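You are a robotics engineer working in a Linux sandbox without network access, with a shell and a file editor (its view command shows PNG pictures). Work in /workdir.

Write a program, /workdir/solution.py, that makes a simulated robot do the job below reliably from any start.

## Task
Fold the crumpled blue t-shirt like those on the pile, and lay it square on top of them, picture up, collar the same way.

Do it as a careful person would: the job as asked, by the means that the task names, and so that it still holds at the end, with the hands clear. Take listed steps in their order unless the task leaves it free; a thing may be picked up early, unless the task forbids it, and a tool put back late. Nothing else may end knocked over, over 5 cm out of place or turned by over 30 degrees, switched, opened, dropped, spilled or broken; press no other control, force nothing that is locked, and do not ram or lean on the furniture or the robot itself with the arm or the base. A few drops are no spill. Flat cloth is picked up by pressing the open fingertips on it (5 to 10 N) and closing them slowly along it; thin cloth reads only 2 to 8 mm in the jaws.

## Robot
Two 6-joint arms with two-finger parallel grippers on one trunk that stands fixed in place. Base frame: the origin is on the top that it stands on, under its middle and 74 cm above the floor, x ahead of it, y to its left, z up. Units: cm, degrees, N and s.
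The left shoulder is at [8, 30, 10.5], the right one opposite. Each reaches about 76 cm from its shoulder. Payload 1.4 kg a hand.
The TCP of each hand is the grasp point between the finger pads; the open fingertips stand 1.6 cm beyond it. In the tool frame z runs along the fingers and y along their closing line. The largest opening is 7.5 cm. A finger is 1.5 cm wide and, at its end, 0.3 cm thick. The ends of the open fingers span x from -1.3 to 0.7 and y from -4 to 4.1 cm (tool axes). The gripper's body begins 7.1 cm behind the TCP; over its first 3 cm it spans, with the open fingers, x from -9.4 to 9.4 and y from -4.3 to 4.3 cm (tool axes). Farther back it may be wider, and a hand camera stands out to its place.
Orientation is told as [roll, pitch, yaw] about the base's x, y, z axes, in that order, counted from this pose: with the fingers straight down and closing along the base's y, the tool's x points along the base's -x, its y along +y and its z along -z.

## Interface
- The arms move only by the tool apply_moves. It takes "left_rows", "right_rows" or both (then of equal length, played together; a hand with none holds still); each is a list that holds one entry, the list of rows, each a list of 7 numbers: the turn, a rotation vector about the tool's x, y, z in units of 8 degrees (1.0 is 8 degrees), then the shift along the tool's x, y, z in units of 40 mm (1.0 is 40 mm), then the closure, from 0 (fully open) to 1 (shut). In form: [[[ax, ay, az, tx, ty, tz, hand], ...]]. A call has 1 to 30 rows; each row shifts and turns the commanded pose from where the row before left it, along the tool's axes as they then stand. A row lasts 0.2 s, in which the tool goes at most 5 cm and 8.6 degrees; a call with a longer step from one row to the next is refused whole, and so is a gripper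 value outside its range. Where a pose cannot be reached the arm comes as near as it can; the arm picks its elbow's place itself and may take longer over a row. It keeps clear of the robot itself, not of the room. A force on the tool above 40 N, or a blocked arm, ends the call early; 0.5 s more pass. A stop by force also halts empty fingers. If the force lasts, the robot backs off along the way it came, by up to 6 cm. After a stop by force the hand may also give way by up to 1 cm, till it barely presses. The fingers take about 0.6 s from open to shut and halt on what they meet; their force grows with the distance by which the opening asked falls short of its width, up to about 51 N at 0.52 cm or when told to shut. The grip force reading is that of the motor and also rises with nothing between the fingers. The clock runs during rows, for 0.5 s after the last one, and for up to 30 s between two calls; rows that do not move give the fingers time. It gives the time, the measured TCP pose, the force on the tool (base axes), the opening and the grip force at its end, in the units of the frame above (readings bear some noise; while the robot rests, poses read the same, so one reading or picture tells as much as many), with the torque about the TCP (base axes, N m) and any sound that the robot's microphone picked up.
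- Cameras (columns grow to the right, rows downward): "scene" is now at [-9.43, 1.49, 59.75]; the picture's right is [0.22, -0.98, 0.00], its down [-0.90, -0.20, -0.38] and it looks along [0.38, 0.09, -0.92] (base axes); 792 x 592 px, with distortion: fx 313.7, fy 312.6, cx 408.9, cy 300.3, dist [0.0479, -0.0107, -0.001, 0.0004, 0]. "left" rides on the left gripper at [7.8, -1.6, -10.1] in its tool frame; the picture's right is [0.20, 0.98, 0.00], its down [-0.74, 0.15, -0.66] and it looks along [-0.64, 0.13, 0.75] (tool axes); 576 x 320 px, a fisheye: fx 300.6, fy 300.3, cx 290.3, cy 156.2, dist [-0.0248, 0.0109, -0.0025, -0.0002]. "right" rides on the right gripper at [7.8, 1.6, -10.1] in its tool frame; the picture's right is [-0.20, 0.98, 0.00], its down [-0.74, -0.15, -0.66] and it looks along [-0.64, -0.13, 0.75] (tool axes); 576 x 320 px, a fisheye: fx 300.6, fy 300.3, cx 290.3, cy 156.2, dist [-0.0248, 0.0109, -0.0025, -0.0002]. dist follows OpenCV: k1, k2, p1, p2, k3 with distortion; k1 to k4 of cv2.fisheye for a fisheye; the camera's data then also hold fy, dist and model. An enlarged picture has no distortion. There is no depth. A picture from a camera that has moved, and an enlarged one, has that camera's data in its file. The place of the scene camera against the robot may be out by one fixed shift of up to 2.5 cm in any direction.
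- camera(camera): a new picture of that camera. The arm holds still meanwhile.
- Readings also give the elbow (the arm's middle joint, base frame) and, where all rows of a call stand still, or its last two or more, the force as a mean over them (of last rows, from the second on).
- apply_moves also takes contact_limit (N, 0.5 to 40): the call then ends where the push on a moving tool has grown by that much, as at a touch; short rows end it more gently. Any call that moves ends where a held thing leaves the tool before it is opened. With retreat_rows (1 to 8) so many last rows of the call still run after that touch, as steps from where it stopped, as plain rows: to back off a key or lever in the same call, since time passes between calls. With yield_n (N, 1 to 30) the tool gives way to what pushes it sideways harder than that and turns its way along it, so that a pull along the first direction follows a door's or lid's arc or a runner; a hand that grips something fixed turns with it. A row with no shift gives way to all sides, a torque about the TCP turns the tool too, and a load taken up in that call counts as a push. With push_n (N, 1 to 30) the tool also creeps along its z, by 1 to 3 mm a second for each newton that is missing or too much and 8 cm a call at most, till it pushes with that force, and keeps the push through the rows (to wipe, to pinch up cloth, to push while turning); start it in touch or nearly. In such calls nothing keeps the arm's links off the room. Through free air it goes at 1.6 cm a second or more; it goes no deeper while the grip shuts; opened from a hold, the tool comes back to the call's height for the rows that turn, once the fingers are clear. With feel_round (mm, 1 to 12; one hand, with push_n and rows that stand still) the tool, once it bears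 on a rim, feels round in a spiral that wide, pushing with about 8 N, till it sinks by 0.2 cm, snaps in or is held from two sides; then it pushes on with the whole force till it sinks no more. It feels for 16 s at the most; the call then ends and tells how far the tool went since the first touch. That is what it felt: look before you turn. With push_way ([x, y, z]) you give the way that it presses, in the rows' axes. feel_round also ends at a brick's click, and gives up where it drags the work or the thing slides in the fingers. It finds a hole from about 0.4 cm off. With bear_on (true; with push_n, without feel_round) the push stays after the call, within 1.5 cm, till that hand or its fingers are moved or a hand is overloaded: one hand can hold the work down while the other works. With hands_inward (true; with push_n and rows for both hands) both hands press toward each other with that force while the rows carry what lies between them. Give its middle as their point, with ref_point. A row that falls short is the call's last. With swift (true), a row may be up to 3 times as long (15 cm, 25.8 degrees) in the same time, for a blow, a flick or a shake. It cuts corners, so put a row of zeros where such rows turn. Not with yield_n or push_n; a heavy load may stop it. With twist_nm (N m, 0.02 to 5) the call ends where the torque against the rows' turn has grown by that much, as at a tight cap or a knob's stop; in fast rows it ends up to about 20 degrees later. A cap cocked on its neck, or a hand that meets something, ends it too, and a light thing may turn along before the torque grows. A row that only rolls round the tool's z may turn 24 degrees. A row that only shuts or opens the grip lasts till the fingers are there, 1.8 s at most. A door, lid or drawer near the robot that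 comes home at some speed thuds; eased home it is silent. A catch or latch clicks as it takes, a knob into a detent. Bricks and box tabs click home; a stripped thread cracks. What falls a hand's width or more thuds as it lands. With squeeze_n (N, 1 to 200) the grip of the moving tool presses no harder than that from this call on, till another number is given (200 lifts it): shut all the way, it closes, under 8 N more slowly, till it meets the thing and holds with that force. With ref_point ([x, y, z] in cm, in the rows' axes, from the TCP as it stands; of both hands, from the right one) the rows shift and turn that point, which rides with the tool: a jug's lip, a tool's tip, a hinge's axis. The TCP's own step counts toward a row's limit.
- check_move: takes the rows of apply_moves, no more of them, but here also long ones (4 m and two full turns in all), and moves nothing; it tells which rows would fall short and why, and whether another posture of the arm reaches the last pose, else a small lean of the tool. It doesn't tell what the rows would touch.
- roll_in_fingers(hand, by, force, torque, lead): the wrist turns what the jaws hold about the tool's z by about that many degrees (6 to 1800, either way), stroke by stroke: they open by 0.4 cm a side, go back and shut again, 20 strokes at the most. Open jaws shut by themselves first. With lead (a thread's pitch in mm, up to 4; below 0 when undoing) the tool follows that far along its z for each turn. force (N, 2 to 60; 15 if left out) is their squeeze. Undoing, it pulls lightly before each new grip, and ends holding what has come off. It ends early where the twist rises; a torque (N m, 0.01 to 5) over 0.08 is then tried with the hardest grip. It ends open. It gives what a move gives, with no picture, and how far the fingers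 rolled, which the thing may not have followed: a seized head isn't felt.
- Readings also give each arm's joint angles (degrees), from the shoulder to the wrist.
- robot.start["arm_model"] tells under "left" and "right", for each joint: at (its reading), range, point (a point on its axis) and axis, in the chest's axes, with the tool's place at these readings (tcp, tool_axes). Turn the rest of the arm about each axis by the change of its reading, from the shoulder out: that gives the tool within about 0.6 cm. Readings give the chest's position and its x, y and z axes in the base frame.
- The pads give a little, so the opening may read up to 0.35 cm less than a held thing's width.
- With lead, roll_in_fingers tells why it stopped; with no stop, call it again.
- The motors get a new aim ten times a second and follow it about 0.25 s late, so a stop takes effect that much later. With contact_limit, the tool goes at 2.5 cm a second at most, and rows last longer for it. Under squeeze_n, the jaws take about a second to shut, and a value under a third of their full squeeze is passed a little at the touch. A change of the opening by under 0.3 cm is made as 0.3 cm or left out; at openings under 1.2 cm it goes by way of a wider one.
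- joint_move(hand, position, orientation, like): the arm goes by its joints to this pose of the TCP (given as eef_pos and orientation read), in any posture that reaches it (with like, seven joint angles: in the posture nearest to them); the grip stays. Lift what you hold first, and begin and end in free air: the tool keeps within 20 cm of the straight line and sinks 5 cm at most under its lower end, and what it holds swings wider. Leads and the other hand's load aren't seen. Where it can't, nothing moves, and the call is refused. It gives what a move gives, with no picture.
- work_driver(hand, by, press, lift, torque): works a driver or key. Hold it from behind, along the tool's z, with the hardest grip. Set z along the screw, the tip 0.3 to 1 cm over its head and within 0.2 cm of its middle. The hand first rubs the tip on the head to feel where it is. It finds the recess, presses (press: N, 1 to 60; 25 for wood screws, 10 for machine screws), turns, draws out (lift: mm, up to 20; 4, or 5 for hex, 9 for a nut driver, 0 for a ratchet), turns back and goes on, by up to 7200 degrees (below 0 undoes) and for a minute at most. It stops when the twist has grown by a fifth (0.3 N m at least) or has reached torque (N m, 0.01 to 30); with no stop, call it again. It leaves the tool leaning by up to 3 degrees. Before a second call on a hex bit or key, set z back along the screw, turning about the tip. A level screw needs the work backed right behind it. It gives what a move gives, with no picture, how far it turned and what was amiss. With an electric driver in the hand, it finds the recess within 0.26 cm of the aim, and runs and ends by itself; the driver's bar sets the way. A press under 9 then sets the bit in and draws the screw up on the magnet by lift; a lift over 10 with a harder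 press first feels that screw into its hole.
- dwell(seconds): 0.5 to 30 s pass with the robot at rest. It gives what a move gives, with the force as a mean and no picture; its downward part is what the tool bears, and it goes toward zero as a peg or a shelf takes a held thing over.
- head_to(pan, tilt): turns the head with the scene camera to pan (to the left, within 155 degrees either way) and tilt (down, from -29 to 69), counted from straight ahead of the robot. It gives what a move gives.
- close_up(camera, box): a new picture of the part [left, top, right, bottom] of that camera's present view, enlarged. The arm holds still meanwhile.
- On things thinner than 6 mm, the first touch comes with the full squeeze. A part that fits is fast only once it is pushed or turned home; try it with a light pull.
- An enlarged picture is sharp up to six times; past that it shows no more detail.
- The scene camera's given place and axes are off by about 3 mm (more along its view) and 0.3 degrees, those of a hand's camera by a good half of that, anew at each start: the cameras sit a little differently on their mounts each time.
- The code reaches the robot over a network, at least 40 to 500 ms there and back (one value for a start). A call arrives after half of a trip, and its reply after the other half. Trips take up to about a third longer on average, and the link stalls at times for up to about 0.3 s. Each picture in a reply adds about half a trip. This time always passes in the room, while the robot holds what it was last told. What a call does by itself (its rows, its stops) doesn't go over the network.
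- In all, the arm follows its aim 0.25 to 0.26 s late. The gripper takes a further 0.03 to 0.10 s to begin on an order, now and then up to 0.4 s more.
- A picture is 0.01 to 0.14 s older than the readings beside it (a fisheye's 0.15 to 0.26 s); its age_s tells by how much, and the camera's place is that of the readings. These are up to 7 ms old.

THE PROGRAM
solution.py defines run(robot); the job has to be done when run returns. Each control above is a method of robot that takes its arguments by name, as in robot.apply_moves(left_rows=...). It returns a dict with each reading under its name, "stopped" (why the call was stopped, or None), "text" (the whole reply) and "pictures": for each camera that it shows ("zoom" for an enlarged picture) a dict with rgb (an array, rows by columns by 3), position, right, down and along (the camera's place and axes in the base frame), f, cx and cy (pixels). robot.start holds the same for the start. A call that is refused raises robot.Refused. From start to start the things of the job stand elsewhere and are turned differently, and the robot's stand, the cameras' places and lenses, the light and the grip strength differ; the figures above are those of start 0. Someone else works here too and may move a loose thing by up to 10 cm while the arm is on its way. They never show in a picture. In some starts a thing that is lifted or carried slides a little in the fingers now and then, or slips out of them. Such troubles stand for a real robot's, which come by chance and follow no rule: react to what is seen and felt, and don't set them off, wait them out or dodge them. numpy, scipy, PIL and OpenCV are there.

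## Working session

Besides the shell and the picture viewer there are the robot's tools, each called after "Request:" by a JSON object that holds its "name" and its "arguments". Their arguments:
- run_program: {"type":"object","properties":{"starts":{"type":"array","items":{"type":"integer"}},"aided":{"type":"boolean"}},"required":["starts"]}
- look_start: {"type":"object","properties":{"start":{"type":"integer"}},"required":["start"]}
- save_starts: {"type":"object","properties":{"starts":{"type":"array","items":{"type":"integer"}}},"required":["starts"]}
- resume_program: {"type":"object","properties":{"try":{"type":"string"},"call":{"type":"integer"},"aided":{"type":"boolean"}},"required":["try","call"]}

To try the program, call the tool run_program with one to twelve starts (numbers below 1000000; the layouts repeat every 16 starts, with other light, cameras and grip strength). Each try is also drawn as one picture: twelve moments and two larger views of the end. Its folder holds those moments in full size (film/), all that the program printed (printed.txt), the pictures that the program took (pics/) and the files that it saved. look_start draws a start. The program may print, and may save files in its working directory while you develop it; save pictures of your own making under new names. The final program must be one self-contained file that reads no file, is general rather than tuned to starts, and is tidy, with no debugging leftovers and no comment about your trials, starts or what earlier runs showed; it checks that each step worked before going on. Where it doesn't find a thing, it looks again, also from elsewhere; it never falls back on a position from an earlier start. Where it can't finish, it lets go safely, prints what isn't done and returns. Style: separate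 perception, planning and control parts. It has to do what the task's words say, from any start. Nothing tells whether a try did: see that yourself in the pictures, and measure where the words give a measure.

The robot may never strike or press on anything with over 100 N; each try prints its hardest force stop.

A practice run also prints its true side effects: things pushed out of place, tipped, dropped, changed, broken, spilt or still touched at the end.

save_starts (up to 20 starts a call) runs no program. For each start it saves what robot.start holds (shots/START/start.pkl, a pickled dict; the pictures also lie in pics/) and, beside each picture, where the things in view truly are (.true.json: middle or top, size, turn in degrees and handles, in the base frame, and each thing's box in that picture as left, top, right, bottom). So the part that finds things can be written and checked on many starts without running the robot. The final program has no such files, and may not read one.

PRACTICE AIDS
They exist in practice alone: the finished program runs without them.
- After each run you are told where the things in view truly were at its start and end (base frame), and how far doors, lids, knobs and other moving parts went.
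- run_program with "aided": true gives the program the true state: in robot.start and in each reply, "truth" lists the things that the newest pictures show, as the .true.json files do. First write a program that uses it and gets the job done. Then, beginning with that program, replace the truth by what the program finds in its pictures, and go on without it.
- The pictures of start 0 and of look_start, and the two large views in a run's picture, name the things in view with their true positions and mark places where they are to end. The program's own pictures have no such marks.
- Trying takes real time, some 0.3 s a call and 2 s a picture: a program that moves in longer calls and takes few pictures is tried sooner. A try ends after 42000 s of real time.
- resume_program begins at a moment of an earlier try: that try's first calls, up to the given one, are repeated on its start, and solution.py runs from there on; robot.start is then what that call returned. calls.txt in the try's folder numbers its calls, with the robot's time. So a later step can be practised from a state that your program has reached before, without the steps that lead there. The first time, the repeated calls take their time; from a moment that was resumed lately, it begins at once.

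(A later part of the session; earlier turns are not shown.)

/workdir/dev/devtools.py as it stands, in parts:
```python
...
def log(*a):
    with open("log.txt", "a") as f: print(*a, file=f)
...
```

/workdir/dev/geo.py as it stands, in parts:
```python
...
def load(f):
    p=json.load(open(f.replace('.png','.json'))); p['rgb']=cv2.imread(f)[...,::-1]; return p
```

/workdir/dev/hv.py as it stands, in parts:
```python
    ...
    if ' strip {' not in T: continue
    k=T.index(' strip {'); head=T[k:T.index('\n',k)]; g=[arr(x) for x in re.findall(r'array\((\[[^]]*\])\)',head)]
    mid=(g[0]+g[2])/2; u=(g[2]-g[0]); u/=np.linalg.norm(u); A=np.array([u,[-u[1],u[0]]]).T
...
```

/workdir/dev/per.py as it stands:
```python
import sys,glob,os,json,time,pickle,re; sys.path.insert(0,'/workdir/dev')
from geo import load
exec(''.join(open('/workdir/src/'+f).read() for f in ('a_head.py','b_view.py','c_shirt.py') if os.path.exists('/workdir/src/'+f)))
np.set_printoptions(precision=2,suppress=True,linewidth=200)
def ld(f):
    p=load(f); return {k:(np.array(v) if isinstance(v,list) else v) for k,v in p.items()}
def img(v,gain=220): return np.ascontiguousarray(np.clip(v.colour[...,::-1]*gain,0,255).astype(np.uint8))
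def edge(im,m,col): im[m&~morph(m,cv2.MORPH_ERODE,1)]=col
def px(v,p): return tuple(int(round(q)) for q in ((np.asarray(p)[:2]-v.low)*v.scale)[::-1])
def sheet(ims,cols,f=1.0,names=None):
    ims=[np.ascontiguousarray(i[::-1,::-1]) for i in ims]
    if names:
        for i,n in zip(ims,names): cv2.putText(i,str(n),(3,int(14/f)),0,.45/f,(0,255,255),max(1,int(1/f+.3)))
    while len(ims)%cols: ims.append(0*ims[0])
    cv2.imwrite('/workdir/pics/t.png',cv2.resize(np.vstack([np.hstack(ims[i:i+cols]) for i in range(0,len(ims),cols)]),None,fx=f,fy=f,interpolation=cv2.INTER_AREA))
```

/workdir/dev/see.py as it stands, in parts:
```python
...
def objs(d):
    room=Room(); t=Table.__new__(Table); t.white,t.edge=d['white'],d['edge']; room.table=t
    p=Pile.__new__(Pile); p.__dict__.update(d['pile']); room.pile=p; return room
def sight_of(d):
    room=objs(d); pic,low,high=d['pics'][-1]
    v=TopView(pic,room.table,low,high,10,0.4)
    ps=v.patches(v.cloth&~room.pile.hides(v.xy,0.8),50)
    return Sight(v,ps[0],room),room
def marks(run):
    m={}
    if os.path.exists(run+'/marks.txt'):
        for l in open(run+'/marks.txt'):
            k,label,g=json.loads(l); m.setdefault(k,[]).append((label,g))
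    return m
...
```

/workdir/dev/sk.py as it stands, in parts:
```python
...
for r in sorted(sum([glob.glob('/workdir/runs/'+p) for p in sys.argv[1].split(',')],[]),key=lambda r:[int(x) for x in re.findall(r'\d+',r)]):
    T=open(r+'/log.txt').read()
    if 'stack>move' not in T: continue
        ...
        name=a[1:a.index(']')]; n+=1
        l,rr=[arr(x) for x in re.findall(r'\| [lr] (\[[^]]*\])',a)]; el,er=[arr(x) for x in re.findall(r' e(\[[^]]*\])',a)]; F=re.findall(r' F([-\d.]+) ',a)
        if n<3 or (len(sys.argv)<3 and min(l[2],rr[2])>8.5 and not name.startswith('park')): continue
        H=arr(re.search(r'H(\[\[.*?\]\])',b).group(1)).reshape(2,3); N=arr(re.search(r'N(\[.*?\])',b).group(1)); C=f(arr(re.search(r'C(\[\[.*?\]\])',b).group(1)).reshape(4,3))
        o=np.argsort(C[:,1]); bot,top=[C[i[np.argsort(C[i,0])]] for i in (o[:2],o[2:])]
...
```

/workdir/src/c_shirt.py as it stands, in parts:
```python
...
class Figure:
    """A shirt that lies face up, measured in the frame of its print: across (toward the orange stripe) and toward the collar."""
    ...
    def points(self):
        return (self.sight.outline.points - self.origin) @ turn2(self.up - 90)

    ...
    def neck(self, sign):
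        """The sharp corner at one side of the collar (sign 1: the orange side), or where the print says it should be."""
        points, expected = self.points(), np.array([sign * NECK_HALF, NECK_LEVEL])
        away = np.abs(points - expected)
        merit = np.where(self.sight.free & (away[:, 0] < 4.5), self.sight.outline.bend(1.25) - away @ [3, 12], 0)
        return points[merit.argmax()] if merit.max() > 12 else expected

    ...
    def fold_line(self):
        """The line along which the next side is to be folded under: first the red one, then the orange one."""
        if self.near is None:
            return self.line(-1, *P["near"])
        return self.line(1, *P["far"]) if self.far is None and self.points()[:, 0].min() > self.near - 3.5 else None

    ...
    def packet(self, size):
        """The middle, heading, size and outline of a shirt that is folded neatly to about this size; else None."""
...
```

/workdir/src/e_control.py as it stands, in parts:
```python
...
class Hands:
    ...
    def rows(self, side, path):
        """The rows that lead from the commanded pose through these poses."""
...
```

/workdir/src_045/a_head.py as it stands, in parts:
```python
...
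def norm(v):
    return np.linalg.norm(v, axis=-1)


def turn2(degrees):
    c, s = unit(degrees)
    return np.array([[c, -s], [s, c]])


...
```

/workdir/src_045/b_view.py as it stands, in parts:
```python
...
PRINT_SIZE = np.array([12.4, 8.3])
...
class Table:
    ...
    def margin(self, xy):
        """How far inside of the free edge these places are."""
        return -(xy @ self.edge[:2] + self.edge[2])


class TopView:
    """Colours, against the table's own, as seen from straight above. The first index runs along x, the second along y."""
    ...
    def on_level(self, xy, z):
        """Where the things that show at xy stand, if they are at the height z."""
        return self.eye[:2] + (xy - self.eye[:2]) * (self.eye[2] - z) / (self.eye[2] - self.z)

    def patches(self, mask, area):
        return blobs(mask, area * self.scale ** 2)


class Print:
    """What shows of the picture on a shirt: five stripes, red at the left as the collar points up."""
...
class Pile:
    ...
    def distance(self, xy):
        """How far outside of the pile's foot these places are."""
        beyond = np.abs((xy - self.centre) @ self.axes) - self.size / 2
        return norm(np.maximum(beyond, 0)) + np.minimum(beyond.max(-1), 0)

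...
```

```bash
cd /workdir && cat dev/ab.py; python3 dev/st.py '046*' '041*' | cut -c1-220
```

```text
# ab.py run... : wrist pictures and last close-up of a resumed stacking
import sys,glob,os
from PIL import Image
W=Image.new('RGB',(1152+792,640*len(sys.argv[1:])))
for j,n in enumerate(sys.argv[1:]):
    r=glob.glob(f'/workdir/runs/{n}*')[0]
    for i,s in enumerate(('left','right')):
        for k,f in enumerate(sorted(glob.glob(r+f'/pics/*_{s}.png'))[:2]): W.paste(Image.open(f),(576*i,640*j+320*k))
    W.paste(Image.open(sorted(glob.glob(r+'/pics/*_zoom.png'))[-1]),(1152,640*j))
W.save('/workdir/pics/t.png')
/046_start64 11 True over 0.8 turn -1.2 off [-3.12 -0.93] size [12.22  8.11] | true c [-1.11 -1.78] corners [[-9.2, 8.8], [-11.2, -10.8], [6.1, -12.2], [9.2, 6.9]] top 7.9
/046_start65 11 True over 0.3 turn 2.8 off [-2.83 -0.51] size [12.13  7.71] | true c [-0.86 -1.2 ] corners [[8.9, 8.2], [-10.2, 8.6], [-9.5, -11.2], [7.5, -10.5]] top 8.4
/046_start67 9 True over 0.4 turn -1.7 off [-2.9  -0.82] size [12.21  7.8 ] | true c [-0.5  -1.65] corners [[6.9, 8.6], [-9.6, 9.0], [-10.6, -10.5], [7.7, -11.4]] top 8.0
/046_start68 11 True over 0.7 turn 1.0 off [-4.51 -0.42] size [11.61  8.2 ] | true c [-1.35 -1.69] corners [[9.4, 5.7], [-8.0, 11.3], [-10.9, -10.7], [6.7, -11.8]] top 8.5
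/046_start78 9 True over 1.8 turn -2.9 off [-5.43  0.17] size [12.41  7.96] | true c [-2.77 -1.62] corners [[-8.9, 11.9], [-13.3, -9.8], [4.9, -11.6], [10.3, 5.6]] top 7.4
/041_start49 12 True over 0.7 turn 5.5 off [-0.1  -1.29] size [12.32  8.07] | true c [-0.05 -2.61] corners [[-7.9, 7.4], [-8.8, -10.5], [7.4, -11.7], [7.9, 7.9]] top 9.0
/041_start52 9 True over 0.7 turn 3.0 off [-0.85 -1.35] size [12.6   7.63] | true c [ 0.29 -1.95] corners [[9.2, 7.7], [-8.2, 8.0], [-9.6, -11.3], [9.0, -10.7]] top 8.3
```

View /workdir/pics/t.png

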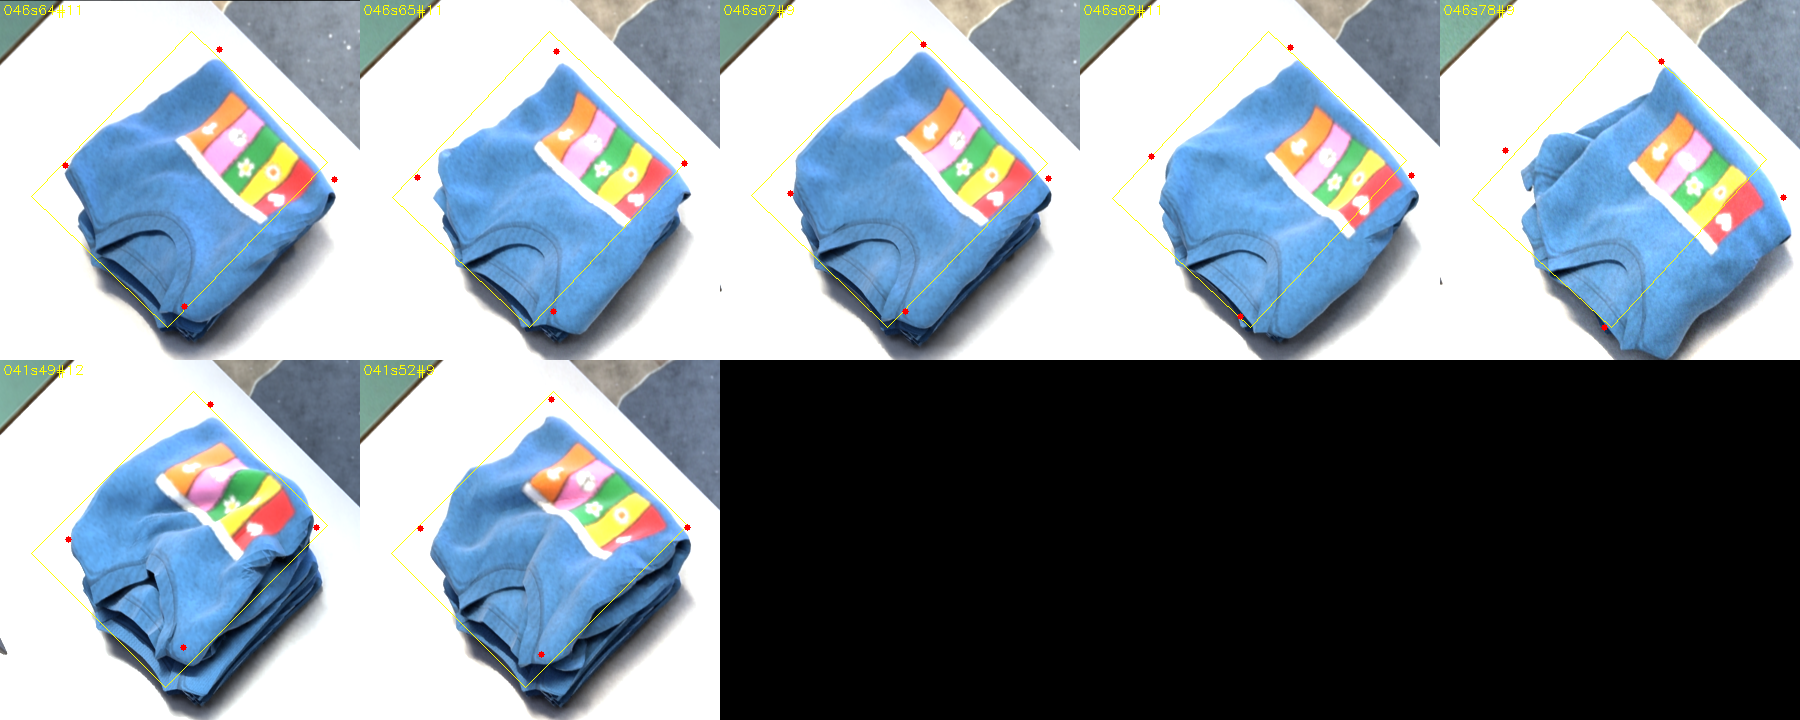

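```bash
cd /workdir && cat > dev/pf.py <<'EOF'
# pf.py run_globs : features of the packet that followed each strip
import sys
args=sys.argv[1:]; sys.argv=sys.argv[:1]
src=open('/workdir/dev/see.py').read().split("if __name__")[0]; exec(src)
exec([l for l in open('/workdir/dev/devtools.py') if l.startswith('P = ')][0])
np.set_printoptions(precision=1,suppress=True,linewidth=220,sign=' ',floatmode='fixed')
for pat in args:
  for r in sorted(glob.glob('/workdir/runs/'+pat),key=lambda r:[int(x) for x in re.findall(r'\d+',r)]):
    for k,ms in marks(r).items():
      if not any(l=='strip' for l,g in ms) or not os.path.exists(f'{r}/look{k+1:02d}.pkl'): continue
      s,room=sight_of(pickle.load(open(f'{r}/look{k:02d}.pkl','rb'))); F0=Figure(s)
      d=pickle.load(open(f'{r}/look{k+1:02d}.pkl','rb')); s,room=sight_of(d)
      if not s.print.whole: print(r[-11:],'no print'); continue
      F=Figure(s); up0=F.up; pk=F.packet(np.array([18.1,22.5])); p=F.points()
      prof=np.array([[p[np.abs(p[:,1]-a)<1.5,0].min(),p[np.abs(p[:,1]-a)<1.5,0].max()] for a in (-3,1,5,9,12)])
      n=(F.neck(1)+F.neck(-1))/2; t=d['truth']; T=lambda q:(np.array(q)[...,:2]-F.origin)@turn2(F.up-90)
      print(r[-11:],k+1,'ok' if pk else '--',np.array([F0.near,F0.far]),'near',prof[:,0],'far',prof[:,1],'w',np.array([np.ptp(prof,axis=1).max(),np.ptp(prof)]),'neck',n,'askew %.1f'%(F.up-up0),'psize',s.print.size, *(('H',np.sort(T(t['own_corners'])[:2,0]),'top',t['top_z']) if t else ()))
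EOF
python3 dev/pf.py '046*' '041*' '040*'
```

```text
046_start64 10 ok [-8.1  8.6] near [ -8.1  -8.9  -9.7 -10.3 -10.3] far [  9.0   9.5  10.5  11.2  11.3] w [ 21.6  21.7] neck [-0.7 17.0] askew 0.6 psize [ 11.8   8.1] H [-5.7  4.1] top 4.7
046_start65 10 ok [-8.7  8.2] near [ -9.5  -9.8 -10.2 -11.2 -11.3] far [  9.0   9.3   9.5  10.9  11.0] w [ 22.4  22.4] neck [-1.3 17.2] askew -3.5 psize [ 12.6   8.2] H [-5.8  3.3] top 4.1
046_start66 10 ok [-8.9  8.9] near [ -8.8  -9.3  -9.8 -10.6 -10.6] far [  9.6   9.5   9.6  10.7  10.6] w [ 21.3  21.3] neck [-0.5 16.7] askew -1.2 psize [ 12.3   8.3] H [-6.6  4.4] top 4.3
046_start67 8 ok [-7.6  9.0] near [ -8.1  -8.5  -9.3 -10.1 -11.0] far [  9.9   9.9  10.4  11.5  11.5] w [ 22.6  22.6] neck [-0.2 17.4] askew 1.5 psize [ 11.8   8.4] H [-3.9  4.1] top 4.2
046_start68 10 ok [-7.8  8.9] near [-7.5 -8.4 -8.9 -9.5 -9.6] far [ 10.1  10.4  11.3  11.8  11.8] w [ 21.4  21.4] neck [-0.5 17.0] askew 2.2 psize [ 11.4   8.1] H [-4.1  8.0] top 4.7
046_start69 10 -- [-8.7  8.5] near [ -9.7  -9.6 -11.0 -12.3 -10.9] far [  9.8  10.0  10.4  10.5  10.4] w [ 22.8  22.8] neck [  0.1  17.3] askew 7.7 psize [ 12.5   8.3] H [-6.5  4.5] top 4.7
046_start73 10 ok [-8.0  8.6] near [-10.2 -10.8 -11.4 -12.6 -12.9] far [  9.4   9.6  10.5  10.8  10.8] w [ 23.7  23.7] neck [-0.8 16.6] askew 1.7 psize [ 12.4   8.1] H [-7.2  2.5] top 4.0
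046_start76 11 ok [-8.6  7.7] near [ -9.9 -10.1 -11.4 -12.4 -12.6] far [  9.0   9.6  10.1  11.6  11.7] w [ 24.3  24.3] neck [-0.9 16.8] askew -0.5 psize [ 12.6   7.8] H [-3.2  5.1] top 4.5
046_start78 8 ok [-9.3  8.2] near [ -9.2  -9.4 -10.5 -11.2 -11.6] far [  9.3   9.4  10.2  11.1  10.5] w [ 22.2  22.7] neck [-1.3 16.9] askew -0.6 psize [ 12.0   7.9] H [-4.8  9.2] top 4.2
046_start79 10 ok [-8.0  8.2] near [ -8.6  -9.0  -9.5  -9.8 -10.3] far [ 9.7  9.0  9.6  9.8  9.7] w [ 20.0  20.0] neck [-0.3 17.3] askew -1.7 psize [ 12.6   8.0] H [-3.4  4.0] top 4.4
041_start48 10 ok [-8.5  9.3] near [ -8.9  -9.1  -9.6 -10.5 -10.8] far [  9.9  10.2  11.0  11.2  11.3] w [ 22.1  22.1] neck [-0.2 17.1] askew 2.0 psize [ 11.8   8.3] H [-6.6  5.5] top 4.4
041_start49 10 ok [-8.1  8.7] near [ -7.9  -8.7  -9.1 -10.0 -11.0] far [  8.2   8.8   9.7  10.2  10.3] w [ 21.3  21.3] neck [  0.1  16.9] askew 6.0 psize [ 11.2   8.2] H [-3.6  6.6] top 5.1
041_start50 9 ok [-8.1  9.4] near [ -8.3  -8.5  -9.2  -9.9 -10.0] far [ 10.5  10.8  11.5  11.7  11.7] w [ 21.7  21.7] neck [-0.4 17.1] askew 4.3 psize [ 12.2   8.1] H [-2.0  6.0] top 4.1
041_start51 10 ok [-9.1  8.4] near [ -9.3  -9.5 -10.5 -11.0 -11.1] far [  9.5   9.4  10.2  10.6  10.7] w [ 21.8  21.8] neck [-1.0 17.2] askew 2.0 psize [ 12.6   8.1] H [-4.4  4.7] top 4.5
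041_start52 8 ok [-8.5  8.7] near [-10.0 -10.1 -10.4 -10.7 -11.0] far [  9.2   9.5  10.1  10.6  10.2] w [ 21.2  21.5] neck [-1.1 17.2] askew -0.1 psize [ 11.7   8.0] H [-4.7  5.9] top 4.6
041_start54 10 ok [-8.3  8.3] near [ -9.3  -9.7 -10.4 -10.8 -11.1] far [  9.8   9.5  10.0  10.6  10.6] w [ 21.8  21.8] neck [-0.5 17.3] askew -0.6 psize [ 12.3   8.3] H [-5.6  4.3] top 4.1
041_start56 10 ok [-8.9  8.6] near [-10.3 -10.3 -11.0 -11.7 -12.2] far [  9.0   9.3   9.8  10.4  10.9] w [ 23.0  23.0] neck [  0.9  17.3] askew 7.8 psize [ 12.6   8.2] H [-7.0  5.4] top 4.0
041_start57 10 ok [-9.1  8.5] near [-10.4 -11.1 -11.7 -12.2 -12.4] far [  9.1   9.7  10.4  10.9  11.0] w [ 23.4  23.4] neck [  0.8  16.7] askew 5.3 psize [ 12.4   8.0] H [-8.3  5.3] top 3.9
041_start58 10 ok [-9.5  8.0] near [-10.5 -10.8 -11.8 -11.8 -12.2] far [  8.6   9.2   9.7  10.1  10.2] w [ 22.3  22.3] neck [  0.7  16.8] askew 7.7 psize [ 12.4   8.2] H [-8.3  6.1] top 4.1
041_start61 8 ok [-9.8  7.5] near [ -9.9 -11.2 -11.8 -11.7 -11.6] far [  8.3   9.4   9.7  10.5  10.8] w [ 22.4  22.5] neck [-0.4 17.0] askew 3.4 psize [ 11.8   8.1] H [-6.0  3.5] top 5.0
040_start32 10 ok [-9.1  8.4] near [ -8.6  -9.2 -10.1 -10.6 -10.8] far [  9.3   9.7  10.4  11.0  10.8] w [ 21.6  21.7] neck [-0.6 16.9] askew 3.8 psize [ 12.1   7.9] H [-4.5  4.2] top 5.0
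040_start33 10 ok [-7.8  9.7] near [-8.1 -8.1 -8.7 -8.9 -9.3] far [ 10.8  10.5  10.8  11.7  12.1] w [ 21.4  21.4] neck [-0.3 16.9] askew 1.0 psize [ 12.3   8.3] H [-3.5  9.7] top 4.2
040_start34 10 ok [-8.8  9.5] near [ -9.3  -9.6 -10.1 -10.6 -10.8] far [ 10.6  10.5  11.1  11.7  11.7] w [ 22.6  22.6] neck [-0.8 16.7] askew -0.1 psize [ 12.4   8.3] H [-4.6  6.2] top 4.1
040_start35 10 ok [-8.0  8.8] near [ -8.0  -8.4  -9.3 -10.7 -11.1] far [ 10.3  10.7  11.7  12.4  12.3] w [ 23.4  23.4] neck [-0.2 17.2] askew -1.3 psize [ 11.8   8.3] H [-3.2  7.4] top 4.3
040_start37 10 ok [-9.4  8.6] near [-10.4 -10.7 -11.0 -11.1 -11.2] far [ 9.1  9.4  9.6  9.9  9.8] w [ 21.0  21.0] neck [-1.3 17.1] askew -2.2 psize [ 12.5   8.3] H [-7.7  5.2] top 3.8
040_start39 10 ok [-7.6  9.1] near [-8.3 -8.2 -8.9 -9.4 -9.6] far [  9.7   9.5   9.9  10.6  10.6] w [ 20.2  20.2] neck [-1.9 17.2] askew -2.9 psize [ 12.0   8.2] H [-2.9  6.4] top 4.0
040_start40 10 ok [-8.5  8.8] near [ -9.2  -9.3  -9.7 -10.5 -11.0] far [ 10.1  10.2  10.7  11.3  11.4] w [ 22.3  22.3] neck [-1.0 17.2] askew -0.0 psize [ 12.5   8.2] H [-3.7  7.9] top 4.3
040_start41 10 ok [-9.0  8.5] near [-10.9 -11.2 -11.8 -12.1 -11.9] far [  9.0   9.7  10.5  10.6  10.8] w [ 22.7  22.9] neck [  1.3  17.2] askew 5.4 psize [ 12.7   8.3] H [-8.4  3.8] top 4.7
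040_start42 9 ok [-9.1  8.6] near [ -9.4  -9.8 -10.6 -11.3 -11.7] far [  9.7   9.9  10.5  11.1  11.3] w [ 23.0  23.0] neck [  0.0  16.1] askew 1.6 psize [ 12.2   8.0] H [-6.7  5.5] top 4.2
040_start44 11 ok [-8.7  8.3] near [ -9.0  -9.6 -10.6 -11.3 -11.7] far [  9.6   9.8  10.4  11.6  11.6] w [ 23.3  23.3] neck [-1.4 16.8] askew -1.4 psize [ 12.1   8.1] H [-6.6  5.6] top 4.1
```

```bash
cd /workdir && cat dev/pl.py; python3 - <<'EOF'
import sys
sys.argv=sys.argv[:1]
src=open('/workdir/dev/see.py').read().split("if __name__")[0]; exec(src)
exec([l for l in open('/workdir/dev/devtools.py') if l.startswith('P = ')][0])
s,room=sight_of(pickle.load(open('/workdir/runs/046_start72/look08.pkl','rb')))
F=Figure(s); print(s.print.whole,F.near,F.far,F.up,F.points().min(0),F.points().max(0)); l=F.fold_line(); print(l)
if l: print(room.table.margin(np.array(l)),room.pile.distance(np.array(l)))
EOF
```

```text
import sys,pickle,time
exec(''.join(open('/workdir/src/'+f).read() for f in ('a_head.py','b_view.py','c_shirt.py','d_motion.py','d_steps.py','e_control.py')))
np.set_printoptions(precision=1,suppress=True,linewidth=200)
def setup(n,run=None):
    import glob
    d=pickle.load(open(run or sorted(glob.glob(f'/workdir/runs/*_start{n}/look01.pkl'))[0],'rb'))
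    room=Room(); t=Table.__new__(Table); t.white,t.edge=d['white'],d['edge']; room.table=t
    p=Pile.__new__(Pile); p.__dict__.update(d['pile']); room.pile=p
    m=MotionPlanner(pickle.load(open(f'/workdir/shots/{n}/start.pkl','rb')),room); return m,CreasePlanner(m)
def show(m,poses,ways,every=4):
    p=m.plan(poses,ways,18,1.4); n=len(next(iter(p.values()))); full={k:p.get(k,np.tile(poses[k],(n,1))) for k in SIDES}; tr=m.trouble(full)
    for i in list(range(0,n-1,every))+[n-1]: print('  ',i,full['left'][i][:6],full['right'][i][:6],f'{tr[i]:.1f}')
    print('max trouble',tr.max().round(1)); return {k:full[k][-1] for k in SIDES}
True None None 85.23510591463025 [ -7.87 -27.7 ] [24.2  17.36]
None
```

```bash
cd /workdir && cat > dev/cl.py <<'EOF'
# cl.py globs : hem corners and hands before and after each clamp, in the frame of the planned bites
import sys,re,glob,pickle,numpy as np
np.set_printoptions(precision=1,suppress=True,linewidth=220,sign=' ',floatmode='fixed')
def arr(s): return np.array(s.replace(',',' ').replace('[',' ').replace(']',' ').split(),float)
for r in sorted(sum([glob.glob('/workdir/runs/'+p) for p in sys.argv[1].split(',')],[]),key=lambda r:[int(x) for x in re.findall(r'\d+',r)]):
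    T=open(r+'/log.txt').read()
    for m in re.finditer(r'== \d+ packet \{(.*)\n',T):
        g=[arr(x) for x in re.findall(r'array\((\[[^]]*\])\)',m.group(1))]
        mid=(g[0]+g[2])/2; u=(g[0]-g[2]); span=np.linalg.norm(u); u/=span; A=np.array([u,[-u[1],u[0]]]).T
        f=lambda p:np.concatenate([(p[...,:2]-mid)@A,p[...,2:]],-1)
        L=T[m.end():].split('\n'); rows=[]
        for a,b in zip(L,L[1:]):
            if a.startswith('==') or (a.startswith('[') and not a.startswith('[clamp')): break
            if a.startswith('[') and 'H[' in b: rows.append((a,b))
        if len(rows)<3: continue
        H=lambda b:f(arr(re.search(r'H(\[\[.*?\]\])',b).group(1)).reshape(2,3)); N=lambda b:f(arr(re.search(r'N(\[.*?\])',b).group(1)))
        a,b=rows[-1]; l,rr=[arr(x) for x in re.findall(r'\| [lr] (\[[^]]*\])',a)]
        print(r[-11:],'span %.1f'%span,'w',*re.findall(r' w(\d[\d.]*) ',a),'F',*re.findall(r' F([-\d.]+) ',a),'L',f(l),'R',f(rr),'Hfar',H(rows[0][1])[1],(H(b)-H(rows[0][1]))[1],'Hnear',H(rows[0][1])[0],(H(b)-H(rows[0][1]))[0],'N',N(rows[0][1])[:1],(N(b)-N(rows[0][1]))[:1])
EOF
python3 dev/cl.py '040*,041*,046*'
```

```text
041_start48 span 10.2 w 1.12 1.06 F 0.6 1.7 L [ 8.1 -0.5  1.0] R [-6.3  1.6  1.2] Hfar [ 5.5  3.8  1.0] [-0.1  0.0  0.0] Hnear [-6.6  2.7  0.2] [ 1.7  1.7  0.0] N [-0.1] [ 1.2]
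041_start48 span 9.4 w 3.04 3.7 F -0.3 1.9 L [ 7.8 -0.2  1.1] R [-8.0  0.3  1.0] Hfar [ 3.4  5.1  1.0] [ 0.5  0.1 -0.1] Hnear [-4.4  4.7  0.2] [-0.7 -0.0  0.0] N [ 0.2] [-0.5]
041_start48 span 8.6 w 4.39 4.92 F -0.3 1.2 L [ 7.9  0.2  1.3] R [-7.9  0.2  1.2] Hfar [ 3.2  7.2  0.9] [ 0.4  0.1 -0.1] Hnear [-3.8  6.6  0.2] [-0.3 -0.0  0.0] N [-0.7] [ 0.3]
041_start49 span 10.1 w 1.19 1.32 F 1.0 2.2 L [ 7.5 -0.7  1.2] R [-7.9  0.8  1.1] Hfar [ 7.2  2.9  0.8] [-0.2 -0.1  0.0] Hnear [-3.0  4.3  0.5] [-0.2  0.0  0.1] N [ 0.7] [-0.0]
041_start49 span 9.4 w 0.69 0.55 F 11.0 11.9 L [ 6.1 -0.7  1.0] R [-4.1  1.7  0.9] Hfar [ 6.5  4.6  0.9] [-0.0 -0.5  0.1] Hnear [-3.4  5.7  0.6] [ 2.6  0.5  0.1] N [ 0.3] [ 1.8]
041_start50 span 10.2 w 3.05 3.05 F 0.4 1.0 L [ 8.4 -0.2  1.0] R [-8.4  0.5  1.3] Hfar [ 5.5  4.5  0.8] [ 0.7 -0.1  0.2] Hnear [-2.6  4.4  0.9] [ 0.3 -0.0  0.0] N [-1.2] [ 0.6]
041_start50 span 9.4 w 0.45 0.7 F 9.2 11.8 L [ 6.3 -0.4  0.9] R [-4.3  1.3  0.9] Hfar [ 5.1  6.7  0.9] [ 0.8 -0.4  0.0] Hnear [-3.1  6.0  0.9] [ 3.3  0.2  0.9] N [-1.7] [ 2.5]
041_start50 span 8.6 w 3.05 3.0 F 0.1 0.0 L [ 7.6 -0.0  1.1] R [-7.1  0.3  1.2] Hfar [ 4.8  8.0  0.8] [ 0.7 -0.1  0.1] Hnear [-3.0  6.7  1.0] [ 0.3  0.0  0.0] N [-1.3] [ 0.4]
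041_start51 span 10.2 w 1.1 1.22 F 0.9 2.1 L [ 7.2 -0.4  1.2] R [-8.1  0.3  0.8] Hfar [ 5.4  5.0  0.6] [-0.1 -0.4 -0.1] Hnear [-3.7  5.4  0.4] [ 0.1  0.2  0.0] N [-0.7] [ 0.0]
041_start51 span 9.4 w 0.54 0.45 F 10.0 11.3 L [ 6.2 -0.6  1.0] R [-4.5  1.0  0.6] Hfar [ 5.2  6.1  0.6] [ 0.7 -0.7  0.0] Hnear [-3.0  6.9  0.4] [ 1.9  0.1  0.0] N [-0.5] [ 1.9]
041_start51 span 8.6 w 2.03 3.62 F 2.3 0.8 L [ 7.0 -0.2  1.2] R [-8.2  0.4  0.8] Hfar [ 5.5  7.9  0.4] [ 0.2 -0.4  0.1] Hnear [-4.8  8.4  0.4] [ 0.0  0.0  0.0] N [-0.9] [ 0.2]
041_start52 span 10.2 w 0.62 0.65 F 8.7 11.2 L [ 6.5 -0.6  0.9] R [-4.9  0.5  0.7] Hfar [ 6.9  3.8  0.8] [-0.1 -0.6  0.1] Hnear [-3.7  4.6  0.2] [ 2.0  0.0  1.0] N [-0.5] [ 0.7]
041_start54 span 10.2 w 1.01 1.2 F 1.8 1.6 L [ 7.1 -0.5  1.4] R [-6.9  0.8  0.8] Hfar [ 5.1  4.4  1.1] [ 0.0 -0.1 -0.4] Hnear [-4.9  3.0  1.0] [-0.0  0.2  0.1] N [-0.4] [-0.2]
041_start54 span 9.4 w 0.49 0.7 F 9.5 9.3 L [ 6.0 -0.4  0.9] R [-4.6  0.9  0.5] Hfar [ 4.6  5.9  0.7] [ 0.0 -0.2  0.2] Hnear [-4.9  4.4  1.1] [ 1.1  0.1 -0.1] N [-0.9] [ 0.7]
041_start54 span 8.6 w 4.45 4.35 F 1.0 1.5 L [ 7.8 -0.1  1.0] R [-6.6  0.7  1.2] Hfar [ 3.7  7.4  1.0] [ 0.1  0.0  0.0] Hnear [-4.2  6.1  1.0] [ 0.0  0.0  0.0] N [-0.7] [ 0.2]
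041_start56 span 10.2 w 3.07 4.73 F 1.2 0.7 L [ 8.3  0.0  1.1] R [-8.7  0.2  1.2] Hfar [ 6.6  5.1  1.1] [ 0.5  0.1  0.1] Hnear [-5.9  5.0  0.5] [ 0.0  0.0  0.0] N [ 1.4] [-0.0]
041_start56 span 9.4 w 4.42 4.75 F 0.3 2.8 L [ 8.5 -0.2  1.1] R [-8.0  0.5  1.3] Hfar [ 7.0  6.7  1.1] [ 0.1 -0.3 -0.1] Hnear [-6.2  6.0  0.6] [ 0.1  0.0  0.0] N [ 1.0] [ 0.1]
041_start57 span 10.1 w 3.12 2.9 F 1.7 0.4 L [ 9.3 -0.1  0.9] R [-8.8  0.5  1.0] Hfar [ 6.5  3.0  0.3] [-0.0 -0.5 -0.2] Hnear [-7.1  3.7  0.6] [-0.1  0.2 -0.2] N [ 1.7] [ 0.2]
041_start57 span 9.4 w 4.39 5.78 F 0.1 -0.6 L [ 8.8 -0.2  1.2] R [-7.7  0.6  1.8] Hfar [ 4.9  4.6  0.2] [ 0.8  0.1 -0.1] Hnear [-7.7  5.6  0.5] [ 0.0  0.0 -0.1] N [ 1.5] [ 0.4]
041_start58 span 10.2 w 2.04 3.68 F 2.2 2.3 L [ 8.3  0.1  1.1] R [-9.6  0.2  1.4] Hfar [ 7.4  4.3  0.5] [ 0.1 -0.2  0.2] Hnear [-7.0  4.3  0.4] [-0.2  0.1  0.0] N [ 1.8] [-0.0]
041_start58 span 9.4 w 4.42 4.92 F 0.9 0.3 L [ 8.8 -0.2  0.8] R [-9.1  0.0  1.5] Hfar [ 7.0  5.5  0.7] [ 0.1 -0.1  0.2] Hnear [-7.0  5.2  0.4] [ 0.0  0.0  0.0] N [ 1.9] [ 0.1]
041_start58 span 8.5 w 1.12 1.32 F 2.1 2.5 L [ 6.1 -0.5  1.1] R [-8.4  0.4  1.6] Hfar [ 6.7  7.3  0.7] [ 0.0 -0.8  0.2] Hnear [-7.3  6.4  0.4] [-0.5 -0.1  0.0] N [ 1.6] [-0.4]
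046_start64 span 10.5 w 0.67 0.74 F 3.7 5.9 L [ 5.7 -0.5  1.0] R [-5.3  0.6  1.0] Hfar [ 4.5  2.5  2.0] [-0.8  0.1 -0.8] Hnear [-5.3  4.5  0.5] [ 0.6  0.3  0.0] N [-0.7] [ 0.0]
046_start65 span 10.5 w 0.71 0.76 F 6.2 4.2 L [ 5.6 -0.5  1.1] R [-5.2  0.3  1.3] Hfar [ 4.1  5.0  1.4] [-0.1 -0.0 -0.5] Hnear [-5.0  4.7  0.6] [ 0.9  0.2  0.1] N [-0.8] [-0.0]
046_start66 span 10.5 w 0.47 0.99 F 6.5 2.5 L [ 5.5 -0.2  1.1] R [-5.1  0.4  1.2] Hfar [ 4.8  4.9  0.8] [ 0.2 -0.1  0.2] Hnear [-6.2  3.2  0.3] [ 2.1  0.6  1.7] N [-0.2] [ 0.1]
046_start66 span 9.7 w 0.37 1.02 F 5.2 2.6 L [ 5.4 -0.1  0.9] R [-4.9  0.3  0.8] Hfar [ 3.1  7.2  0.8] [-0.1 -0.0  0.1] Hnear [-6.2  5.2  1.7] [ 2.1  0.2  0.4] N [-1.1] [ 0.4]
046_start67 span 10.5 w 0.67 0.78 F 6.0 3.3 L [ 5.9  0.0  1.2] R [-5.2  0.1  1.1] Hfar [ 4.0  2.4  2.6] [ 0.1  0.3 -1.3] Hnear [-4.0  5.2  0.5] [ 0.6  0.1  0.0] N [-1.1] [ 0.4]
046_start68 span 10.5 w 0.83 0.9 F 6.6 3.9 L [ 5.6 -0.6  1.2] R [-4.9  0.1  1.0] Hfar [ 7.3  1.7  1.3] [-1.4 -0.1  0.0] Hnear [-4.7  3.9  0.2] [ 0.2  0.2  0.5] N [-0.9] [ 0.2]
046_start73 span 10.5 w 0.43 0.87 F 4.9 4.1 L [ 6.2 -0.3  0.7] R [-5.2  0.1  0.9] Hfar [ 3.4  4.1  0.6] [-0.1  0.4  0.0] Hnear [-6.3  4.2  0.5] [ 2.0  0.1  1.4] N [-0.1] [ 0.5]
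046_start73 span 9.7 w 0.53 0.9 F 3.1 4.7 L [ 5.2  0.2  0.9] R [-4.6  0.3  1.0] Hfar [ 0.9  5.8  0.9] [ 0.3 -0.0  0.2] Hnear [-7.1  4.6  1.2] [ 3.0  0.3  0.7] N [-1.6] [ 0.7]
046_start73 span 8.9 w 0.57 1.2 F 2.2 4.3 L [ 4.0  0.6  1.2] R [-4.3  0.4  1.2] Hfar [ 0.2  7.0  1.0] [ 0.3 -0.1  0.2] Hnear [-6.5  5.5  1.6] [ 1.8  0.0  1.3] N [-1.5] [ 0.0]
046_start76 span 10.6 w 0.72 0.77 F 7.0 3.4 L [ 5.7 -0.6  1.0] R [-5.1  0.2  1.0] Hfar [ 5.8  3.1  0.7] [-1.6 -0.3  0.1] Hnear [-2.4  4.5  1.0] [-0.6  0.1 -0.7] N [-0.4] [-0.3]
046_start78 span 10.5 w 0.84 0.97 F 6.7 4.2 L [ 6.0 -0.2  0.8] R [-5.0  0.0  1.4] Hfar [ 9.6  3.5  1.0] [-1.3 -0.7  0.4] Hnear [-4.4  3.3  0.4] [ 1.2  0.2  1.1] N [-0.8] [ 0.1]
046_start79 span 10.5 w 0.59 0.86 F 5.5 3.4 L [ 5.5 -0.2  1.0] R [-4.9  0.2  0.9] Hfar [ 4.5  3.7  1.8] [-0.0  0.2 -1.3] Hnear [-2.9  5.2  0.9] [ 0.0 -0.1 -0.1] N [-1.0] [ 0.3]
```

View /workdir/runs/041_start61/film.png

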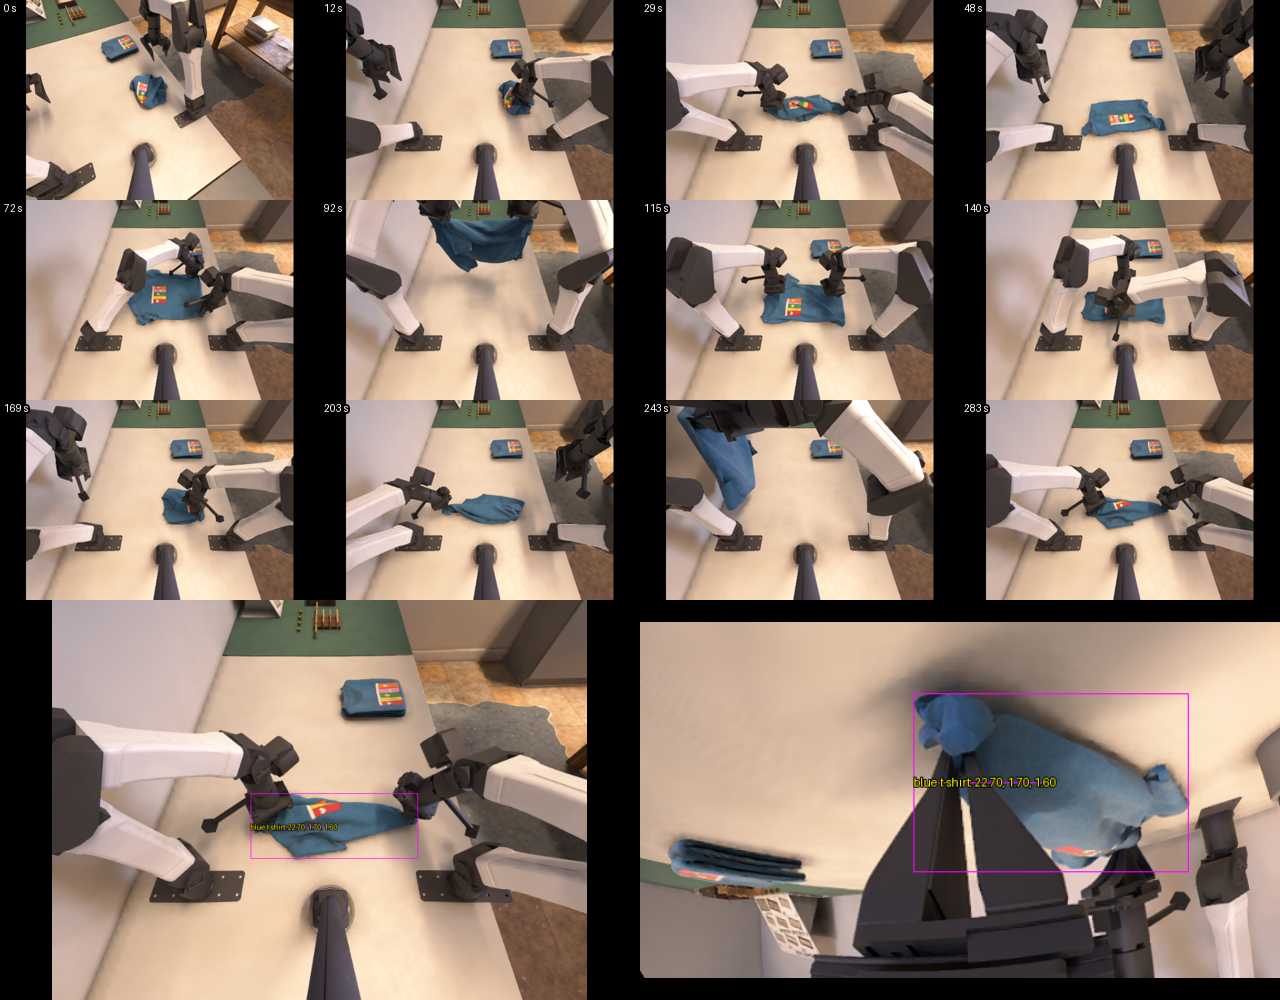

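```bash
cd /workdir && cat shots/13/pics/*scene.true.json; echo; ls runs | grep -E "start(13|29|45|61)$"; python3 - <<'EOF'
import pickle,glob,numpy as np
np.set_printoptions(precision=1,suppress=True)
for f in sorted(glob.glob('/workdir/runs/*_start13/look01.pkl')+glob.glob('/workdir/runs/*_start61/look*.pkl')):
    d=pickle.load(open(f,'rb')); p=d['pile']; print(f[-26:],p['centre'],p['size'],p['height'],round(p['up'],1),d['edge'])
EOF
ls runs/041_start61/pics | head -12
```

```text
{"time_s": 0.0, "things": [{"name": "blue t-shirt", "centre": [30.7, -16.6, 2.4], "corners": [[40.8, -10.6, 0.2], [19.8, -11.1, 2.7], [18.7, -21.3, 1.2], [39.5, -22.8, 1.2]], "top_z": 6.8, "own_corners": [[27.7, -16.1, 0.1], [29.3, -18.1, 0.1], [36.2, -16.4, 0.1], [26.1, -23.4, 0.7]], "lies_open": 0.23, "neck": [33.1, -11.0, 1.0], "box": [303, 280, 424, 392]}, {"name": "folded blue t-shirt", "centre": [70.5, -14.9, 3.1], "size": [18.9, 22.9, 2.1], "yaw": 1.0, "tilt": 0, "foot_top_z": [2.1, 4.2], "box": [218, 160, 334, 235]}, {"name": "folded blue t-shirt", "centre": [71.3, -15.0, 1.0], "size": [18.9, 22.9, 2.1], "yaw": -1.0, "tilt": 0, "foot_top_z": [-0.2, 2.2], "box": [236, 200, 335, 239]}]}
005_start13
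025_start13
041_start61
uns/041_start61/look01.pkl [ 68.3 -14.7] [14.9 21.5] 6.300000000000001 91.7 [  0.   -1.  -34.9]
uns/041_start61/look02.pkl [ 68.3 -14.7] [14.8 21.5] 6.300000000000001 91.5 [  0.   -1.  -34.9]
uns/041_start61/look03.pkl [ 68.3 -14.7] [14.8 21.5] 6.300000000000001 91.6 [  0.   -1.  -34.9]
uns/041_start61/look04.pkl [ 68.3 -14.7] [14.9 21.5] 6.300000000000001 91.7 [  0.   -1.  -34.9]
uns/041_start61/look05.pkl [ 68.3 -14.7] [14.8 21.4] 6.300000000000001 91.6 [  0.   -1.  -34.9]
uns/041_start61/look06.pkl [ 68.3 -14.7] [14.9 21.5] 6.300000000000001 91.7 [  0.   -1.  -34.9]
uns/041_start61/look07.pkl [ 68.3 -14.7] [14.9 21.5] 6.300000000000001 91.6 [  0.   -1.  -34.9]
uns/041_start61/look08.pkl [ 68.3 -14.7] [14.8 21.5] 6.300000000000001 91.4 [  0.   -1.  -34.9]
uns/041_start61/look09.pkl [ 68.3 -14.7] [14.9 21.4] 6.300000000000001 91.7 [  0.   -1.  -34.9]
uns/041_start61/look10.pkl [ 68.3 -14.7] [14.9 21.4] 6.300000000000001 91.6 [  0.   -1.  -34.9]
uns/041_start61/look11.pkl [ 68.3 -14.7] [14.9 21.4] 6.300000000000001 91.7 [  0.   -1.  -34.9]
uns/041_start61/look12.pkl [ 68.3 -14.7] [14.8 21.5] 6.300000000000001 91.6 [  0.   -1.  -34.9]
uns/041_start61/look13.pkl [ 68.3 -14.7] [14.9 21.4] 6.300000000000001 91.6 [  0.   -1.  -34.9]
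uns/041_start61/look14.pkl [ 68.3 -14.7] [14.8 21.5] 6.300000000000001 91.5 [  0.   -1.  -34.9]
000_left.json
000_left.png
000_right.json
000_right.png
000_scene.json
000_scene.png
007_scene.json
007_scene.png
008_zoom.json
008_zoom.png
009_zoom.json
009_zoom.png
```

```bash
cd /workdir && cp -r src src_046 && cat > /tmp/ph.py <<'EOF'
import sys
sys.argv=sys.argv[:1]
src=open('/workdir/dev/see.py').read().split("if __name__")[0]; exec(src)
np.set_printoptions(precision=1,suppress=True,linewidth=220,sign=' ',floatmode='fixed')
for f in sorted(glob.glob('/workdir/runs/04[016]_start*/look01.pkl'))+sorted(glob.glob('/workdir/runs/041_start61/look0[35].pkl')):
    d=pickle.load(open(f,'rb')); room=objs(d); pic,lo,hi=d['pics'][0]
    v=TopView(pic,room.table,lo,hi,5,0.0)
    for cloth in v.patches(v.cloth,250):
        pr=Print(v,cloth)
        if pr.whole and norm(pr.centre-room.pile.centre)<15:
            A=turn2(pr.up-90); out=[]
            for h in (2.1,4.2,6.3):
                foot,top=(v.on_level(v.xy[cloth],z)@A for z in (0.5,h-0.7))
                low=np.maximum(*(np.percentile(p,0.3,axis=0) for p in (foot,top))); high=np.minimum(*(np.percentile(p,99.7,axis=0) for p in (foot,top)))
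                out.append(high-low+2)
            rise=v.eye[2]*(1-PRINT_SIZE/pr.size)
            print(f[14:25],'rise',rise,'sizes',*out,'h',round(room.pile.height,1))
EOF
python3 /tmp/ph.py
```

```text
040_start32 rise [ 4.2  5.0] sizes [ 20.3  23.8] [ 18.1  22.6] [ 16.0  21.4] h 4.2
040_start33 rise [ 4.3  5.5] sizes [ 20.4  23.8] [ 18.1  22.6] [ 15.8  21.5] h 4.2
040_start34 rise [ 4.3  5.0] sizes [ 20.5  23.8] [ 18.3  22.5] [ 16.1  21.3] h 4.2
040_start35 rise [ 4.0  5.7] sizes [ 20.3  23.7] [ 18.0  22.5] [ 15.6  21.3] h 4.2
040_start36 rise [ 4.0  5.2] sizes [ 20.5  23.7] [ 18.1  22.5] [ 15.7  21.3] h 4.2
040_start37 rise [ 3.7  4.8] sizes [ 20.6  23.6] [ 18.2  22.5] [ 15.7  21.3] h 4.2
040_start39 rise [ 3.3  4.6] sizes [ 20.5  23.7] [ 18.0  22.6] [ 15.6  21.4] h 4.2
040_start40 rise [ 4.5  4.6] sizes [ 20.9  23.7] [ 18.2  22.5] [ 15.5  21.4] h 4.2
040_start41 rise [ 4.8  5.4] sizes [ 21.1  23.8] [ 18.4  22.5] [ 15.7  21.2] h 4.2
040_start42 rise [ 4.5  5.2] sizes [ 21.0  23.7] [ 18.2  22.4] [ 15.4  21.2] h 4.2
040_start43 rise [ 3.9  4.7] sizes [ 20.4  23.6] [ 18.0  22.5] [ 15.7  21.3] h 4.2
040_start44 rise [ 4.5  5.5] sizes [ 21.1  23.8] [ 18.4  22.6] [ 15.6  21.4] h 4.2
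041_start48 rise [ 4.0  4.7] sizes [ 20.2  23.7] [ 18.0  22.5] [ 15.9  21.4] h 4.2
041_start49 rise [ 4.5  4.7] sizes [ 20.8  23.8] [ 18.4  22.7] [ 16.0  21.6] h 4.2
041_start50 rise [ 4.4  5.5] sizes [ 20.3  23.8] [ 18.1  22.7] [ 15.9  21.5] h 4.2
041_start51 rise [ 3.9  4.6] sizes [ 20.5  23.6] [ 18.2  22.4] [ 15.8  21.3] h 4.2
041_start52 rise [ 3.9  5.5] sizes [ 20.4  23.8] [ 18.0  22.6] [ 15.6  21.4] h 4.2
041_start53 rise [ 4.2  4.7] sizes [ 20.3  23.5] [ 17.9  22.3] [ 15.6  21.1] h 4.2
041_start54 rise [ 4.8  5.7] sizes [ 20.6  23.8] [ 18.2  22.7] [ 15.9  21.5] h 4.2
041_start56 rise [ 4.0  5.6] sizes [ 20.7  23.6] [ 18.0  22.5] [ 15.2  21.3] h 4.2
041_start57 rise [ 4.8  5.6] sizes [ 21.0  23.8] [ 18.3  22.6] [ 15.7  21.4] h 4.2
041_start58 rise [ 4.3  5.3] sizes [ 20.9  23.6] [ 18.2  22.4] [ 15.5  21.2] h 4.2
041_start59 rise [ 4.3  5.4] sizes [ 20.6  23.8] [ 18.2  22.5] [ 15.8  21.3] h 4.2
041_start61 rise [ 5.5  5.2] sizes [ 21.3  23.5] [ 18.1  22.5] [ 14.9  21.5] h 6.3
046_start64 rise [ 4.6  5.7] sizes [ 20.3  23.8] [ 18.2  22.6] [ 16.0  21.4] h 4.2
046_start65 rise [ 3.8  4.6] sizes [ 20.5  23.6] [ 18.2  22.4] [ 15.9  21.2] h 4.2
046_start66 rise [ 4.7  5.4] sizes [ 20.5  23.8] [ 18.2  22.7] [ 16.0  21.5] h 4.2
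046_start67 rise [ 3.9  5.5] sizes [ 20.6  23.8] [ 18.3  22.6] [ 15.9  21.5] h 4.2
046_start68 rise [ 4.4  5.4] sizes [ 20.6  23.7] [ 18.3  22.6] [ 15.9  21.4] h 4.2
046_start69 rise [ 5.2  4.4] sizes [ 20.5  23.5] [ 18.1  22.2] [ 15.7  21.0] h 4.2
046_start72 rise [ 4.0  5.0] sizes [ 20.8  23.8] [ 18.1  22.6] [ 15.5  21.4] h 4.2
046_start73 rise [ 3.9  4.7] sizes [ 20.9  23.7] [ 18.2  22.5] [ 15.4  21.3] h 4.2
046_start74 rise [ 3.9  4.7] sizes [ 20.6  23.6] [ 17.9  22.5] [ 15.2  21.4] h 4.2
046_start76 rise [ 4.6  5.2] sizes [ 21.1  23.7] [ 18.4  22.4] [ 15.7  21.2] h 4.2
046_start78 rise [ 4.4  5.2] sizes [ 20.6  23.7] [ 18.2  22.5] [ 15.9  21.2] h 4.2
046_start79 rise [ 4.5  5.3] sizes [ 20.6  23.8] [ 18.3  22.5] [ 16.0  21.3] h 4.2
041_start61 rise [ 5.4  5.2] sizes [ 21.3  23.5] [ 18.1  22.5] [ 14.8  21.5] h 6.3
041_start61 rise [ 5.5  5.2] sizes [ 21.3  23.5] [ 18.1  22.5] [ 14.8  21.4] h 6.3
```

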